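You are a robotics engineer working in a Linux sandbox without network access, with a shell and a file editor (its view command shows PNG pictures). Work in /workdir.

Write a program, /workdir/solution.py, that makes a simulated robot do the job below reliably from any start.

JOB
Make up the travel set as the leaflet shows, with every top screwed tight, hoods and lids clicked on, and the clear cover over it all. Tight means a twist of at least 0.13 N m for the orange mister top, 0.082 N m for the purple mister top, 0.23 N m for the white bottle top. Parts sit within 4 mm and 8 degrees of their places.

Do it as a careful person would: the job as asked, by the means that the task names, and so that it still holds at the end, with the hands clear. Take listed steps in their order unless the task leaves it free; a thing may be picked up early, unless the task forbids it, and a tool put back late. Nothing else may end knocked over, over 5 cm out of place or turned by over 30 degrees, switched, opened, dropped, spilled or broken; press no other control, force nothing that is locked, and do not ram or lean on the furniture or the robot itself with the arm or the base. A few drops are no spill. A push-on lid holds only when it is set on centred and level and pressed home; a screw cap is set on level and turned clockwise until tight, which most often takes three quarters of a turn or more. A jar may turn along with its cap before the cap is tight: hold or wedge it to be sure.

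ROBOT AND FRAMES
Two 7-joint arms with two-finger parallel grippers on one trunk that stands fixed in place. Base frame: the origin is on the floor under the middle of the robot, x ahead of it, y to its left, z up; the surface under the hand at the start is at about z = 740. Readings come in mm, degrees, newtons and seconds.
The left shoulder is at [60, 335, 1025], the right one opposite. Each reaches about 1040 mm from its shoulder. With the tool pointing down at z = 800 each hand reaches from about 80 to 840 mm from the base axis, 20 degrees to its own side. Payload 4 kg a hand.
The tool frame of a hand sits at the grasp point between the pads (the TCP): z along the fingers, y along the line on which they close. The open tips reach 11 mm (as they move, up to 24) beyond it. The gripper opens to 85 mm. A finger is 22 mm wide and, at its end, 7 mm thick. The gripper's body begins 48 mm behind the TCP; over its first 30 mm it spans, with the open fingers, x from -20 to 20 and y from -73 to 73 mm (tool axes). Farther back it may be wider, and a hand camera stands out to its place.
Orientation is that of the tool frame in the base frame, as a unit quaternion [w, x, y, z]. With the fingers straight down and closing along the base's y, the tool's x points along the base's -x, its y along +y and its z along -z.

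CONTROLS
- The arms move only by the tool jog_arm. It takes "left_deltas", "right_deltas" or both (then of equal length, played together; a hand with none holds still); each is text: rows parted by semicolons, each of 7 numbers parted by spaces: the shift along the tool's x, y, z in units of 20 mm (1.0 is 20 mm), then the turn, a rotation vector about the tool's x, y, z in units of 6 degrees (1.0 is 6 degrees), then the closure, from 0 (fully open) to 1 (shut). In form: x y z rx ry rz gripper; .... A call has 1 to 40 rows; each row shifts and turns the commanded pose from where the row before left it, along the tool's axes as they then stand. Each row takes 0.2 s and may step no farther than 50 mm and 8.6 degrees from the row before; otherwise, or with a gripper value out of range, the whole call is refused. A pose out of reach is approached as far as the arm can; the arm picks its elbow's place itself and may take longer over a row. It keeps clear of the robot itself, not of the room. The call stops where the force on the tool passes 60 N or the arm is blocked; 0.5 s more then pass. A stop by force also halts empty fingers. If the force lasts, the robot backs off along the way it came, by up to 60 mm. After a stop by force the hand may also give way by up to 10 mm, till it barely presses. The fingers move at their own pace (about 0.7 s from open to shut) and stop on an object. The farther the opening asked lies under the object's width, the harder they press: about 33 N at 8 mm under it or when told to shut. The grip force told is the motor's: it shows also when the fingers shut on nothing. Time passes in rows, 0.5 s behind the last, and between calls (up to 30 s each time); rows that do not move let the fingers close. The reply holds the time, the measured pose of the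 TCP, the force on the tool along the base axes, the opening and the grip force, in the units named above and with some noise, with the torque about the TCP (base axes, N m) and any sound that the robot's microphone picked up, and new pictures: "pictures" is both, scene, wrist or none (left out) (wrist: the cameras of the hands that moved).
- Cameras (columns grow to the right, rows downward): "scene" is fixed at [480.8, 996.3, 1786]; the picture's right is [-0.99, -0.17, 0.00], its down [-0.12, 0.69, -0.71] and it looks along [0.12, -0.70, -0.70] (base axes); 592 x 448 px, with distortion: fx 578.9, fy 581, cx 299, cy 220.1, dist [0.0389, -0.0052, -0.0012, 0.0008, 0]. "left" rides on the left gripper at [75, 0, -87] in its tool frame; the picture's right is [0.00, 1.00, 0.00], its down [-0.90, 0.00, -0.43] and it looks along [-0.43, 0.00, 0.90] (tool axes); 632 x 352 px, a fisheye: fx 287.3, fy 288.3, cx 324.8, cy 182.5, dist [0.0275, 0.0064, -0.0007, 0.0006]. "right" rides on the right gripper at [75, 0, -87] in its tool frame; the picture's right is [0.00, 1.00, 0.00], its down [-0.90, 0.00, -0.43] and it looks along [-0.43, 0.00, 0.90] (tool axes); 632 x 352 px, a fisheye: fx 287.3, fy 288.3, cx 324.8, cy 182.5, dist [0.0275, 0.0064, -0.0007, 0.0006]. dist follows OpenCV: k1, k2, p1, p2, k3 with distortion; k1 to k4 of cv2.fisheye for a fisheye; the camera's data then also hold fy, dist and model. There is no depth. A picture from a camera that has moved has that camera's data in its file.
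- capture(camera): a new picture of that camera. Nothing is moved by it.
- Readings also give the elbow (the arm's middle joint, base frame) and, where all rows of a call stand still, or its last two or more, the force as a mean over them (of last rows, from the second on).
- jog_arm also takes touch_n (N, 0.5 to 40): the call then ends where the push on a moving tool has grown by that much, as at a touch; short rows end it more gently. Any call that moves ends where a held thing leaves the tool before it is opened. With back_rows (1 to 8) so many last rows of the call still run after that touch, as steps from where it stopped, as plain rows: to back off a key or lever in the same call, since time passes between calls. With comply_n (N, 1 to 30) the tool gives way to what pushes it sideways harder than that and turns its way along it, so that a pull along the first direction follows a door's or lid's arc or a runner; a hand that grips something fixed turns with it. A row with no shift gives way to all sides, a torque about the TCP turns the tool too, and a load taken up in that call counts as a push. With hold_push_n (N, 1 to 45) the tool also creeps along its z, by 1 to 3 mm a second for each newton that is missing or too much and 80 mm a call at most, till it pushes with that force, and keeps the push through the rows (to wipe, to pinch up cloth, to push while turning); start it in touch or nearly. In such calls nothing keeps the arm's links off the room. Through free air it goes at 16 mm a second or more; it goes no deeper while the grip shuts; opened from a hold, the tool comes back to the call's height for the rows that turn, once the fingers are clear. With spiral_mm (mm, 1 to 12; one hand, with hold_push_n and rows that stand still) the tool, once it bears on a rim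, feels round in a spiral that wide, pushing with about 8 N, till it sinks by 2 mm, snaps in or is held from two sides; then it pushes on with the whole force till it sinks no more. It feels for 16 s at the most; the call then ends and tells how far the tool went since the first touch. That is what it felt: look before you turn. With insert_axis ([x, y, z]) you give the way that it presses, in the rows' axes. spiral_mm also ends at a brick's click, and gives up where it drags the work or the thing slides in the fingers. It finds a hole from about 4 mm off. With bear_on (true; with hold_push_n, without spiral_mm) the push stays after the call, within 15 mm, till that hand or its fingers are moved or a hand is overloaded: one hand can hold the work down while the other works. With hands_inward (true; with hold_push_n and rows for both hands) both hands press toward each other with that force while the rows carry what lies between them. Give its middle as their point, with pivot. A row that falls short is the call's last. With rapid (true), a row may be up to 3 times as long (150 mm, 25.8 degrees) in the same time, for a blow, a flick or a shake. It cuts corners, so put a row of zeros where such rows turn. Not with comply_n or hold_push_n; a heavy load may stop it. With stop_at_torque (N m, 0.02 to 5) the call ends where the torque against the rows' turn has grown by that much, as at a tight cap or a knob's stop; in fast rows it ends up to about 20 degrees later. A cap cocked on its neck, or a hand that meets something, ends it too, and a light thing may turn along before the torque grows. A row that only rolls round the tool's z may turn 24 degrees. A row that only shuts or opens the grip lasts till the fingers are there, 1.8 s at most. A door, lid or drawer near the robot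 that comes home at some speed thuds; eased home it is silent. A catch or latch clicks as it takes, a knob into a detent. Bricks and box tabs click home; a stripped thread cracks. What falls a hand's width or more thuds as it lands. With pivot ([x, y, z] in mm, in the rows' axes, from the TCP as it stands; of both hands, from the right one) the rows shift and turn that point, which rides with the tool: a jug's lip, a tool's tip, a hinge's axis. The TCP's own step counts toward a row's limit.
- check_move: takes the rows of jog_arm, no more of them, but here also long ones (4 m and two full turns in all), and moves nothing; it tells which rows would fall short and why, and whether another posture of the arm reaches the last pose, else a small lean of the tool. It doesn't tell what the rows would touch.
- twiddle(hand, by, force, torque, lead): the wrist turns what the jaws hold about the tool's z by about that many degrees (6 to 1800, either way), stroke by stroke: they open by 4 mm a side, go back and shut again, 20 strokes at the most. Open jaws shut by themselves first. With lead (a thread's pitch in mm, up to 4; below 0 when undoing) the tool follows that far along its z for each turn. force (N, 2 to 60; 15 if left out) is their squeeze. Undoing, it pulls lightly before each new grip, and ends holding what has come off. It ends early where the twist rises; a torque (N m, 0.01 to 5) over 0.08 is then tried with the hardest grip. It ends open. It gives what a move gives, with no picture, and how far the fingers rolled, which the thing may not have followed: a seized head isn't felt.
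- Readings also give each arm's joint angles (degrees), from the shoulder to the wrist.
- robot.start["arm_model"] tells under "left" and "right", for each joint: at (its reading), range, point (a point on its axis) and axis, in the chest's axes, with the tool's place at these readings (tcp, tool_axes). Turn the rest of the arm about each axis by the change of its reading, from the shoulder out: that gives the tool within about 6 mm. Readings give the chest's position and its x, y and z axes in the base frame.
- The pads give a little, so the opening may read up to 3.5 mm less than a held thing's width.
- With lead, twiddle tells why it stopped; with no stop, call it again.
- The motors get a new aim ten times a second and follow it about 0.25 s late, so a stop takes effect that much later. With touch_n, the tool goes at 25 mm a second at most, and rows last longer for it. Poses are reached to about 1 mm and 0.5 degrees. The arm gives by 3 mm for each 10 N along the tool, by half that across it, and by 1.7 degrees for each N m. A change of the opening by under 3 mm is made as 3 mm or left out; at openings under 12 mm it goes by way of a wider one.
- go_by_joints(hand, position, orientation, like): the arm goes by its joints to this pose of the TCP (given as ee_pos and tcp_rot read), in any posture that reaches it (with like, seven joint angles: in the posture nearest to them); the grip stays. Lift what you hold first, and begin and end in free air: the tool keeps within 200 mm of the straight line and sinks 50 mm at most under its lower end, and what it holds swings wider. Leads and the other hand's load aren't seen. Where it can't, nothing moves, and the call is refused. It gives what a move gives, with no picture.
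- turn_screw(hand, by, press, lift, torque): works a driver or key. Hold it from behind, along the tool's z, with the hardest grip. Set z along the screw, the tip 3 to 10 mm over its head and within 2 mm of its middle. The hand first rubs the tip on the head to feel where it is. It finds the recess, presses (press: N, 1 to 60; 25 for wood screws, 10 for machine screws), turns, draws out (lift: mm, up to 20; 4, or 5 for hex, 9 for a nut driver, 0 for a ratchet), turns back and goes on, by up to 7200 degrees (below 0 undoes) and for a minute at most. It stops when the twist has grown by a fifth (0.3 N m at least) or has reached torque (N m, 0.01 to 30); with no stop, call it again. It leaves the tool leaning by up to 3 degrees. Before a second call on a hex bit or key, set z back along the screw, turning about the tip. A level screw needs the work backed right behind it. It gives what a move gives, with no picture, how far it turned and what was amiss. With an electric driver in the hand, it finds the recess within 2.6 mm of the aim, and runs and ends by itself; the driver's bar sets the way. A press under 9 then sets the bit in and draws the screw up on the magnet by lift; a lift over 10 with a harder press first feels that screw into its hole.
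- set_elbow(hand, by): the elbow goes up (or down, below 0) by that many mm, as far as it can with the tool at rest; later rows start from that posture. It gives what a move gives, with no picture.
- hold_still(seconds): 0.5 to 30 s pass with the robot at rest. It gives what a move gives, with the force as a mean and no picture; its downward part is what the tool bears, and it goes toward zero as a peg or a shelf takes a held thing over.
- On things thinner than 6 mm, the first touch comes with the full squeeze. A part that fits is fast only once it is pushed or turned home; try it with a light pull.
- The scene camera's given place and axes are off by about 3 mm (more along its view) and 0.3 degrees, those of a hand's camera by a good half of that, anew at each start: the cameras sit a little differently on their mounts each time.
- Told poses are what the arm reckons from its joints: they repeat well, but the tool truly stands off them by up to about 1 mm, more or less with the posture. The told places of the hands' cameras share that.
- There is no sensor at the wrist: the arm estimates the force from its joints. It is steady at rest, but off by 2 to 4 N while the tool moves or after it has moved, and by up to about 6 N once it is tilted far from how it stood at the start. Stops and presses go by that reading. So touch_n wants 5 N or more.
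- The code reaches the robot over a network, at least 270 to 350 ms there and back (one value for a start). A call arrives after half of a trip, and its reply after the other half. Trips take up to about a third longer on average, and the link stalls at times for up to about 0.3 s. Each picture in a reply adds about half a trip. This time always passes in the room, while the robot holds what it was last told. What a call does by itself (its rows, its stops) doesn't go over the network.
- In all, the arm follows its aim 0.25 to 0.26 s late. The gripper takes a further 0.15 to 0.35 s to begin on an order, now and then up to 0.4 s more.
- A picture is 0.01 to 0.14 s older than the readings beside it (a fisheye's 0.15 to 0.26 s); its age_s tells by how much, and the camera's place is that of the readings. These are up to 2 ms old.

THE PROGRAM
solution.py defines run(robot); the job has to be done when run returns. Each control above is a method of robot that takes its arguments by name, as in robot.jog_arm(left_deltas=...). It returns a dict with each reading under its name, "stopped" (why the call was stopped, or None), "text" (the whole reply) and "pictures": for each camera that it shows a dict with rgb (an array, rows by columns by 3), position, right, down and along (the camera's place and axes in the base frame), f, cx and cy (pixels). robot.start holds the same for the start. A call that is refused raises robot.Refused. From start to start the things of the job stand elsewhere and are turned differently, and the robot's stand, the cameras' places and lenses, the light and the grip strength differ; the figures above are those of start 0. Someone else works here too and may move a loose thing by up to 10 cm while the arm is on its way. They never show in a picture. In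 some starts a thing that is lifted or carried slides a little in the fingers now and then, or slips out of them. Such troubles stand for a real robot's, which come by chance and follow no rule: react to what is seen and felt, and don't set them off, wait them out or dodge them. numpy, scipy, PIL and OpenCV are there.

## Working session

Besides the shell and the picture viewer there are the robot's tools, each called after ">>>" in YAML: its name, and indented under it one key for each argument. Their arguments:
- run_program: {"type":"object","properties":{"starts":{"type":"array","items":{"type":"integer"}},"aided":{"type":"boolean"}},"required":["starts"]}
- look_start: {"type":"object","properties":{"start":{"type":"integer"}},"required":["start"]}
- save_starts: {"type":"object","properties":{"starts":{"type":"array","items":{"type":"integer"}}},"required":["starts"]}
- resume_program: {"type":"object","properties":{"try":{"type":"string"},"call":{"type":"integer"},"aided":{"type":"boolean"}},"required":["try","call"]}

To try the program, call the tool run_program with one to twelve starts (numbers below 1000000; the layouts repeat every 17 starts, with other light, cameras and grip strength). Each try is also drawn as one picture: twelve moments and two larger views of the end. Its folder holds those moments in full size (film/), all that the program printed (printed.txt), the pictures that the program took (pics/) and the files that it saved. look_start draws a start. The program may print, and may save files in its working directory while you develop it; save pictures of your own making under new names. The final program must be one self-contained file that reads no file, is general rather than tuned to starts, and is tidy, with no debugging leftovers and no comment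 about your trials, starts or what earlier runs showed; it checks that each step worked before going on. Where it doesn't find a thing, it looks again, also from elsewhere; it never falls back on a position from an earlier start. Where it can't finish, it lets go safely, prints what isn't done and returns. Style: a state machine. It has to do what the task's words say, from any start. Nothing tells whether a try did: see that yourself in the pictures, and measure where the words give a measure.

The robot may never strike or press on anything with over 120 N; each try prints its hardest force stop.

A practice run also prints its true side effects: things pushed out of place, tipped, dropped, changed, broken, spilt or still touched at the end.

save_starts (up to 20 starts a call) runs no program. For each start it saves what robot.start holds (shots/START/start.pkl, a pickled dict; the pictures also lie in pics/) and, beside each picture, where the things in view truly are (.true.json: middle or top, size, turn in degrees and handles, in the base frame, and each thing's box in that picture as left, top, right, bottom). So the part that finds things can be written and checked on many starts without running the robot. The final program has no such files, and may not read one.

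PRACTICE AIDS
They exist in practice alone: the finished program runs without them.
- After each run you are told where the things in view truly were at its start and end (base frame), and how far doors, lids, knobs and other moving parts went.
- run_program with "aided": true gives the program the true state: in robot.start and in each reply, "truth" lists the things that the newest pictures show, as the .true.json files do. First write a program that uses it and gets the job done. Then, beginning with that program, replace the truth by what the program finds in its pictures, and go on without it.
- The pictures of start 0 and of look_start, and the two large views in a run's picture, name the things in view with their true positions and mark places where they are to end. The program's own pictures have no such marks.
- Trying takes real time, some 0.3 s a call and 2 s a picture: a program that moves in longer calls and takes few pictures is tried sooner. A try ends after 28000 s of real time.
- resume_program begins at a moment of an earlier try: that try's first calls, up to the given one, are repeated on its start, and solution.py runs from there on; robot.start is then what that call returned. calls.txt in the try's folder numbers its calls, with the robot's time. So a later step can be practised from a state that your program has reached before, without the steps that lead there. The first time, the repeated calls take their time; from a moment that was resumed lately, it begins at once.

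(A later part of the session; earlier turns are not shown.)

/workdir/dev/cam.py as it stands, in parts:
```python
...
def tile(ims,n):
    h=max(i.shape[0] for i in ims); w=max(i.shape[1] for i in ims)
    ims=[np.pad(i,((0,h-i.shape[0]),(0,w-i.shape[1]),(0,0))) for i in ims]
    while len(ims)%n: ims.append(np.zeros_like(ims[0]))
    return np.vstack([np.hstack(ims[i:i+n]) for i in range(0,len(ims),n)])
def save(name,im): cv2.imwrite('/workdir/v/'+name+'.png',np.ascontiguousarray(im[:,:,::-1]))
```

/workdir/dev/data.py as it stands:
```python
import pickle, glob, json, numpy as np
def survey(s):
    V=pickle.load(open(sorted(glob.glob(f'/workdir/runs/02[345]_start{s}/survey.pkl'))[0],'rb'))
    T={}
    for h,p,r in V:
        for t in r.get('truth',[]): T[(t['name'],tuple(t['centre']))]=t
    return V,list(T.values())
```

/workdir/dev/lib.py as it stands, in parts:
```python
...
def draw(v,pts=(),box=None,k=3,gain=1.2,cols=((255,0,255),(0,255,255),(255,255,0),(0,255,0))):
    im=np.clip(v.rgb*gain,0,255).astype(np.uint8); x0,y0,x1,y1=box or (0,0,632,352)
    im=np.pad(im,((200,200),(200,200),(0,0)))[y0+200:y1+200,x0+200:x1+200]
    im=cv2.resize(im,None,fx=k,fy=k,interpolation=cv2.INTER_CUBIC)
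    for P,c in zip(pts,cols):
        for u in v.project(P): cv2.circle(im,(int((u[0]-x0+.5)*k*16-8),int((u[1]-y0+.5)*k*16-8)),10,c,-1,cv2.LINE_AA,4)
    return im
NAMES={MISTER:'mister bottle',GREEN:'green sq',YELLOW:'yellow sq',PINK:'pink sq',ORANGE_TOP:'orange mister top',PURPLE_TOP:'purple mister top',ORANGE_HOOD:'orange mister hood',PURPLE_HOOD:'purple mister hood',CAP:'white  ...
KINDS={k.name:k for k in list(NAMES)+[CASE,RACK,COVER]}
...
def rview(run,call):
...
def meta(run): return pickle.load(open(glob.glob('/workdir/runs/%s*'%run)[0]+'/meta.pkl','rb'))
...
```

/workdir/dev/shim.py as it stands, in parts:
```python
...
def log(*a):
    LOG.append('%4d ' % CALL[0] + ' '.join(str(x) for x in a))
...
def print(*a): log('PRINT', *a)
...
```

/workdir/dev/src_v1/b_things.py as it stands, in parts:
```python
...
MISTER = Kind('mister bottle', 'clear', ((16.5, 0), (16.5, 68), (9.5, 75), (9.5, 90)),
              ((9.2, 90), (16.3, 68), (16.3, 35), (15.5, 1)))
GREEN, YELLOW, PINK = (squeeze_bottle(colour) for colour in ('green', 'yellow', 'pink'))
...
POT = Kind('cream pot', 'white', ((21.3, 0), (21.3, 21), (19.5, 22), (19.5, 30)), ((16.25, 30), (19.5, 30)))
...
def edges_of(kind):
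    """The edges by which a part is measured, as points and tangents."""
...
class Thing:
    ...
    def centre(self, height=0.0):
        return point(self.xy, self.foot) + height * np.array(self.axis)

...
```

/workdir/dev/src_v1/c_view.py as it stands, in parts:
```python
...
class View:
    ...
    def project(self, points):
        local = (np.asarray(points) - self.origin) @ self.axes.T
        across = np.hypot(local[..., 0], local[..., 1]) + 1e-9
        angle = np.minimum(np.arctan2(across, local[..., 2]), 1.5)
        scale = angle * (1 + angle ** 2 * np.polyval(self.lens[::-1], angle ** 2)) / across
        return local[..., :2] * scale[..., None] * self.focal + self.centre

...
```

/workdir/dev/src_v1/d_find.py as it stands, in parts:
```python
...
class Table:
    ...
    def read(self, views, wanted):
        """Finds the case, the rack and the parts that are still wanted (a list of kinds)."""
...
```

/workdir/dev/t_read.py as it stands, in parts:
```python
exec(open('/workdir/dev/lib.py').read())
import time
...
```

View /workdir/v/a.png

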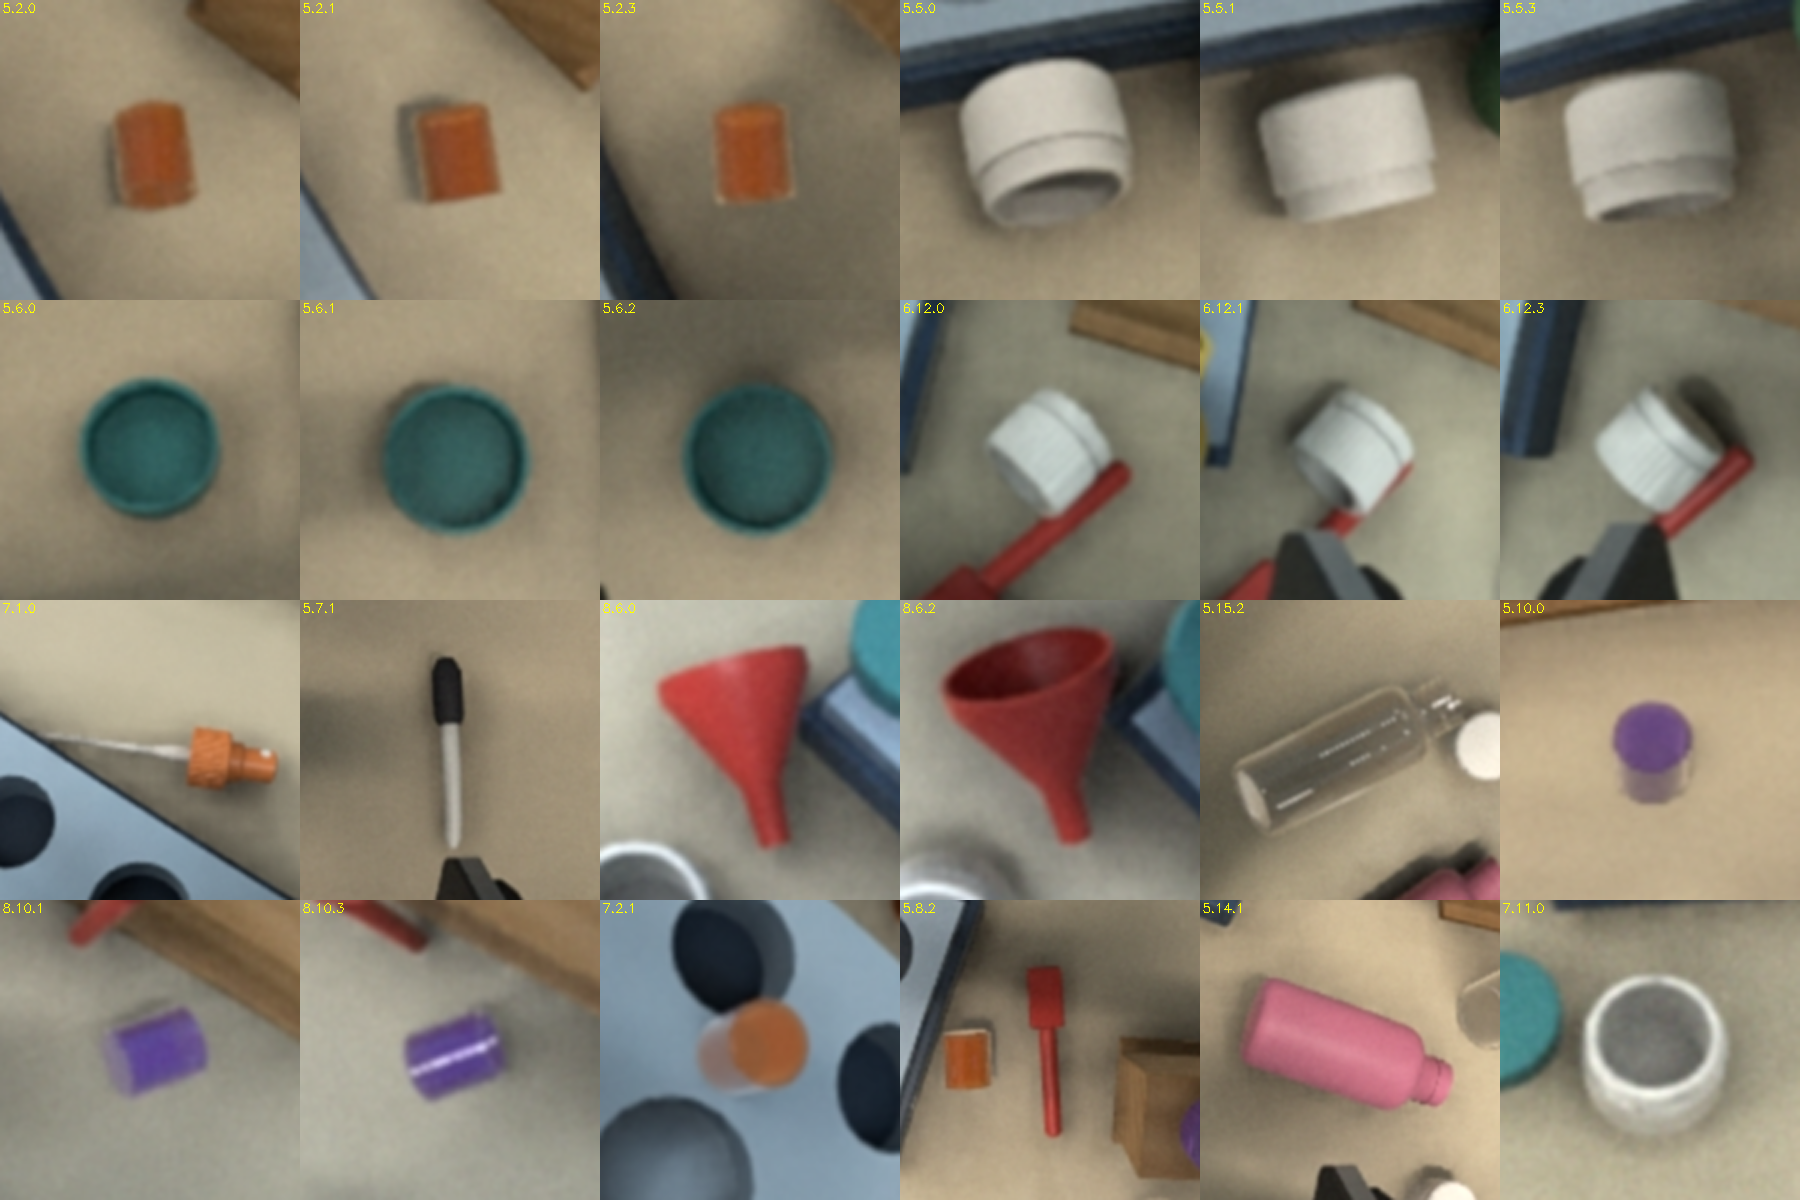

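```bash
cd /workdir; cat > dev/stat.py <<'E'
import re,sys,glob
for d in sorted(glob.glob('/workdir/runs/%s*'%sys.argv[1]),key=lambda d:int(d.split('start')[1])):
    L=open(d+'/log.txt').read().split('\n'); out=[]; cur=None; tm={}; t0=0; st=None
    for l in L:
        m=re.search(r'== (\w+) (.*)',l)
        if m:
            st=m.group(1)
            if st=='insert': cur=[m.group(2)[:4]+m.group(2)[-1],0]; out.append(cur)
            if st=='screw': cur=['['+m.group(2)[:2],'']; out.append(cur)
            if st in('press_with_tips','set_down','inspect','survey'): out.append([st.upper()[:7],''])
        m=re.search(r' (\d+)s \[',l)
        if m: tm[st]=tm.get(st,0)+int(m.group(1))-t0; t0=int(m.group(1))
        if st=='insert' and "'touch_n': 6" in l: cur[1]+=1
        m=re.search(r'stroke (\d+) twist (\S+)',l)
        if m and cur: cur[1]=' '.join((cur[1].split()[1:]+[m.group(2)])[-3:]); cur[1]=m.group(1)+': '+cur[1]
    print(d.split('/')[-1],' '.join('%s=%s'%tuple(o) for o in out))
    if len(sys.argv)>2: print('   ',tm)
E
python dev/stat.py 036 t; grep -h "heard" runs/036_start*/log.txt | cut -c1-190
```

```text
036_start1 SURVEY= mist1=1 mist2=1 gree3=1 yell4=1 SURVEY= pink5=1 oran1=2 [or=468: -0.04 0.30 0.56 SURVEY= purp2=0 purp2=0 purp2=0 purp2=0 SET_DOW=
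    {'survey': 118, 'approach': 133, 'grip': 55, 'aim': 65, 'insert': 110, 'release': 21, 'check': 22, 'recover': 14, 'screw': 140, 'set_down': 15, 'finish': 7}
036_start2 SURVEY= mist1=1 mist2=1 gree3=1 SURVEY= yell4=1 SURVEY= pink5=1 oran1=1 [or=468: 0.00 0.51 0.36 purp2=1 [pu=455: -0.04 0.41 0.49 oran1=1 purp2=1 whit3=1 [wh=475: 0.15 0.45 0.56 whit4=1 [wh=518: 0.25 0.49 0.32 whit5=1 [wh=455: 0.06 0.67 0.55 SURVEY= crea6=1 crea7=1 pot 6=1 pot 7=1 funn8=1 drop9=1 spat0=1 cover=1
    {'survey': 149, 'approach': 309, 'grip': 125, 'aim': 148, 'insert': 174, 'release': 69, 'check': 74, 'recover': 17, 'screw': 820, 'press': 35, 'finish': 8}
036_start3 SURVEY= mist1=1 mist2=1 gree3=1 yell4=1 SURVEY= pink5=1 oran1=0 oran1=0 oran1=0 oran1=0 oran1=0 SET_DOW=
    {'survey': 82, 'approach': 91, 'grip': 41, 'aim': 57, 'insert': 76, 'release': 16, 'check': 18, 'recover': 6, 'set_down': 14, 'finish': 6}
036_start4 SURVEY= mist1=1 mist2=1 gree3=1 yell4=1 SURVEY= pink5=1 oran1=1 [or=480: 0.12 0.46 0.36 purp2=9 [pu=525: 0.14 0.42 0.38 oran1=1 purp2=1 whit3=2 [wh=480: 0.02 0.63 0.49 whit4=1 [wh=468: 0.00 0.68 0.49 whit5=3 [wh=495: 0.17 0.54 0.53 crea6=1 crea7=17 crea7=17 crea7=17 crea7=17 crea7=17 SET_DOW=
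    {'survey': 83, 'approach': 231, 'grip': 83, 'aim': 119, 'insert': 1052, 'release': 40, 'check': 50, 'recover': 7, 'screw': 730, 'press': 13, 'set_down': 10, 'finish': 9}
 282   . jog l 811s [745.14 156.31 861.25] h-14.4 l37.3 r-0.1 F [1.5, -1.7, 6.6] o 21.6 19.3 J   ['heard: snap']
 309   . jog r 866s [752.94  98.81 859.99] h31.5 l38.4 r-0.1 F [-3.0, -2.6, 16.3] o 21.1 19.4 J   ['heard: snap']
 619   . jog l 1682s [687.27 140.8  796.84] h-17.4 l26.3 r0.1 F [-1.8, 2.1, 26.4] o 45.1 30.0 J   ['heard: snap']
 646   . jog l 1731s [696.01  75.65 794.64] h-30.2 l26.3 r-0.2 F [-0.5, -1.1, 17.6] o 44.5 27.2 J   ['heard: snap']
 318   . jog l 825s [768.18 166.31 861.23] h-13.6 l37.9 r-0.3 F [1.6, -0.2, 9.2] o 21.4 19.0 J   ['heard: snap']
 346   . jog r 882s [759.83 106.51 860.96] h32.5 l38.1 r-0.2 F [0.8, -2.7, 19.4] o 21.1 18.6 J   ['heard: snap']
```

```bash
cd /workdir; awk '$1>=205 && $1<=258' runs/036_start4/log.txt | grep "truth\|fit\|case\|touch_n" | cut -c1-150; awk '$1>=357 && $1<=372' runs/036_start4/log.txt | grep "fit\|case\|touch_n" | cut -c1-150;  awk '$1>=487 && $1<=510' runs/036_start4/log.txt | grep "fit\|case\|touch_n" | cut -c1-150
```

```text
 205   . jog r 547s [ 775.81 -197.94  835.83] h10.8 l37.1 r-0.0 F [-0.3, -1.1, 4.3] o 37.0 0.1 J  {'touch_n': 8} 
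 209     truth travel case [722, 51] y-97 t0 [740, 770]; orange mister [767, 167] y-166 t0 [756, 862]; purple mister [726, 84] y-71 t0 [842, 948]
 209     fit purple mi(725.7,83.7,909.7 y-68.5 ax-0.0,0.5) -> purple mi(725.8,83.7,909.7 y-68.5 ax0.3,0.7) top [726.04  84.13 947.69] s0.83
 209     case case(722.2,50.0,740.0 y-96.6 ax0.0,0.0) s0.95
 209     fit mister bo(759.9,106.1,748.0 y-96.6 ax0.0,0.0) -> mister bo(759.9,106.2,748.0 y-96.6 ax0.7,-0.7) top [761.09 105.13 837.95] s0.53
 211   . jog r 563s [760.77 104.77 857.16] h32.2 l37.4 r0.1 F [-0.5, -1.5, 3.7] o 24.1 31.6 J  {'touch_n': 7} 
 214   . jog r 568s [761.   105.07 855.18] h32.1 l37.5 r0.1 F [0.0, -2.4, 4.8] o 24.1 31.4 J  {'touch_n': 6} ["stopped in row 5 (right hand): the forc
 219   . jog r 575s [761.95 106.7  855.53] h32.0 l37.9 r0.1 F [-0.1, -1.7, 2.6] o 24.1 31.7 J  {'touch_n': 6} ["stopped in row 6 (right hand): the for
 223   . jog r 580s [761.13 106.26 855.04] h32.0 l38.0 r-0.3 F [0.3, -2.2, 3.3] o 24.1 31.2 J  {'touch_n': 6} ["stopped in row 6 (right hand): the for
 228   . jog r 587s [760.64 106.22 855.23] h32.1 l37.9 r-0.0 F [-0.4, -2.6, 4.8] o 24.1 31.5 J  {'touch_n': 6} ["stopped in row 6 (right hand): the fo
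 231   . jog r 592s [760.53 104.37 855.08] h32.7 l37.5 r-0.2 F [-0.4, -1.6, 3.9] o 24.1 31.6 J  {'touch_n': 6} ["stopped in row 6 (right hand): the fo
 234   . jog r 596s [761.2  104.62 855.1 ] h32.2 l37.7 r-0.1 F [-0.5, -1.1, 3.9] o 24.1 31.6 J  {'touch_n': 6} ["stopped in row 6 (right hand): the fo
 238   . jog r 602s [761.8  104.82 855.  ] h32.2 l37.7 r-0.1 F [0.9, -1.3, 3.0] o 24.1 32.1 J  {'touch_n': 6} ["stopped in row 6 (right hand): the for
 245   . jog r 612s [762.58 106.81 855.29] h32.2 l37.5 r-0.1 F [0.0, 0.0, 4.1] o 24.1 32.0 J  {'touch_n': 6} ["stopped in row 6 (right hand): the forc
 249   . jog r 617s [760.77 107.11 846.34] h32.1 l38.0 r0.1 F [0.3, -2.3, 6.9] o 24.1 31.9 J  {'touch_n': 6} 
 255     truth travel case [723, 51] y-97 t0 [740, 770]; orange mister [768, 166] y-166 t0 [756, 862]; purple mister [761, 108] y-71 t0 [760, 866]
 255     case case(722.7,51.6,740.0 y-96.8 ax0.0,0.0) s0.87
 258   . jog l 645s [757.01 107.95 795.74] h-16.8 l70.2 r-0.1 F [4.8, 1.9, 1.1] o 42.2 0.1 J  {'touch_n': 8} 
 358   . jog l 912s [ 521.15 -200.41  758.71] h-49.7 l36.9 r0.1 F [1.2, 1.6, 0.1] o 39.6 0.0 J  {'touch_n': 8} 
 362     truth travel case [723, 52] y-97 t0 [740, 770]; orange mister [769, 166] y-166 t0 [756, 862]; purple mister [761, 108] y137 t0 [756, 862]
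 362     fit white bot(718.2,50.8,839.4 y43.2 ax0.0,0.0) -> white bot(718.6,51.0,839.4 y43.2 ax0.0,0.0) top [718.58  51.03 861.45] s0.80
 362     case case(722.7,52.0,740.0 y-96.9 ax0.0,0.0) s0.89
 362     fit green bot(753.5,48.3,748.0 y-96.6 ax0.0,0.0) -> green bot(753.5,48.4,748.0 y-96.6 ax0.6,-0.2) top [754.39  48.02 833.96] s0.84
 368   . jog l 931s [754.31  47.32 852.85] h-7.1 l37.3 r-0.1 F [3.1, -1.0, 0.0] o 26.7 34.5 J  {'touch_n': 6} ["stopped in row 5 (left hand): the forc
 371   . jog l 935s [755.4   47.74 844.26] h-6.1 l36.5 r0.1 F [2.7, 0.4, 4.6] o 26.7 34.8 J  {'touch_n': 6} 
 488   . jog r 1299s [ 605.01 -308.54  758.31] h2.8 l37.0 r-0.0 F [-0.8, -2.0, 2.8] o 39.6 0.1 J  {'touch_n': 8} 
 492     truth travel case [724, 53] y-97 t0 [740, 770]; orange mister [769, 168] y-166 t0 [756, 862]; purple mister [761, 109] y137 t0 [756, 862]
 492     fit white bot(708.2,-83.7,839.8 y18.1 ax-0.2,0.0) -> white bot(708.5,-83.6,839.9 y18.1 ax-0.2,0.0) top [708.46 -83.57 861.91] s0.78
 492     case case(723.6,52.3,740.0 y-96.7 ax0.0,0.0) s0.94
 492     fit pink bott(740.4,-70.5,748.0 y-96.6 ax0.0,0.0) -> pink bott(740.3,-70.6,748.0 y-96.6 ax0.2,-0.4) top [740.65 -71.19 833.97] s0.83
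 496   . jog r 1314s [741.58 -70.71 852.87] h21.4 l37.4 r-0.2 F [-0.2, -2.6, 3.6] o 26.7 31.7 J  {'touch_n': 6} ["stopped in row 5 (right hand): the f
 504   . jog r 1326s [742.26 -69.88 853.13] h21.1 l37.1 r-0.1 F [0.1, -1.5, 3.3] o 26.7 31.9 J  {'touch_n': 6} ["stopped in row 5 (right hand): the fo
 508   . jog r 1332s [741.38 -70.27 844.05] h21.1 l37.3 r-0.1 F [0.2, -2.0, 7.9] o 26.7 31.9 J  {'touch_n': 6} 
```

```bash
cd /workdir; cat > /tmp/a.py <<'E'
exec(open('/workdir/dev/lib.py').read())
ims=[]
def show(run,call,kind,nth,r=45):
    f=[f for f in meta(run)['fits'] if f[0]==call and f[1]==kind.name][nth]
    v=rview(run,call); t=Thing(kind,f[2],f[3],f[4],f[5]); u=v.project(t.centre(kind.height*.8)).round().astype(int)
    P=edges_of(kind)[0]+t.centre()
    im=draw(v,[P[::2]],(u[0]-r,u[1]-r,u[0]+r,u[1]+r),360//(2*r),1.3); cv2.putText(im,'%s %d'%(run[-2:],call),(2,12),0,0.42,(255,255,0),1); ims.append(im)
show('036_start4',209,MISTER,0,30); show('036_start1',144,MISTER,0,30); show('036_start3',139,MISTER,0,30); show('036_start1',237,MISTER,0,30)
show('036_start4',362,GREEN,0,30)
for run in ('036_start4','036_start2'):
    for f in meta(run)['fits']:
        if f[1]=='cream pot' and len(ims)<15 and f[0]<640 and f[7]!=((5, 3, 2, 1.5),) or (f[1]=='cream pot' and f[0] in(557,576)): show(run,f[0],POT,0,60)
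for run in ('036_start4','036_start2','036_start1','036_start3'):
    f=[f for f in meta(run)['fits'] if f[1]=='mister bottle'][1]; show(run,f[0],MISTER,0,60)
save('a',tile(ims,5))
E
python /tmp/a.py
```

```text
(no output)
```

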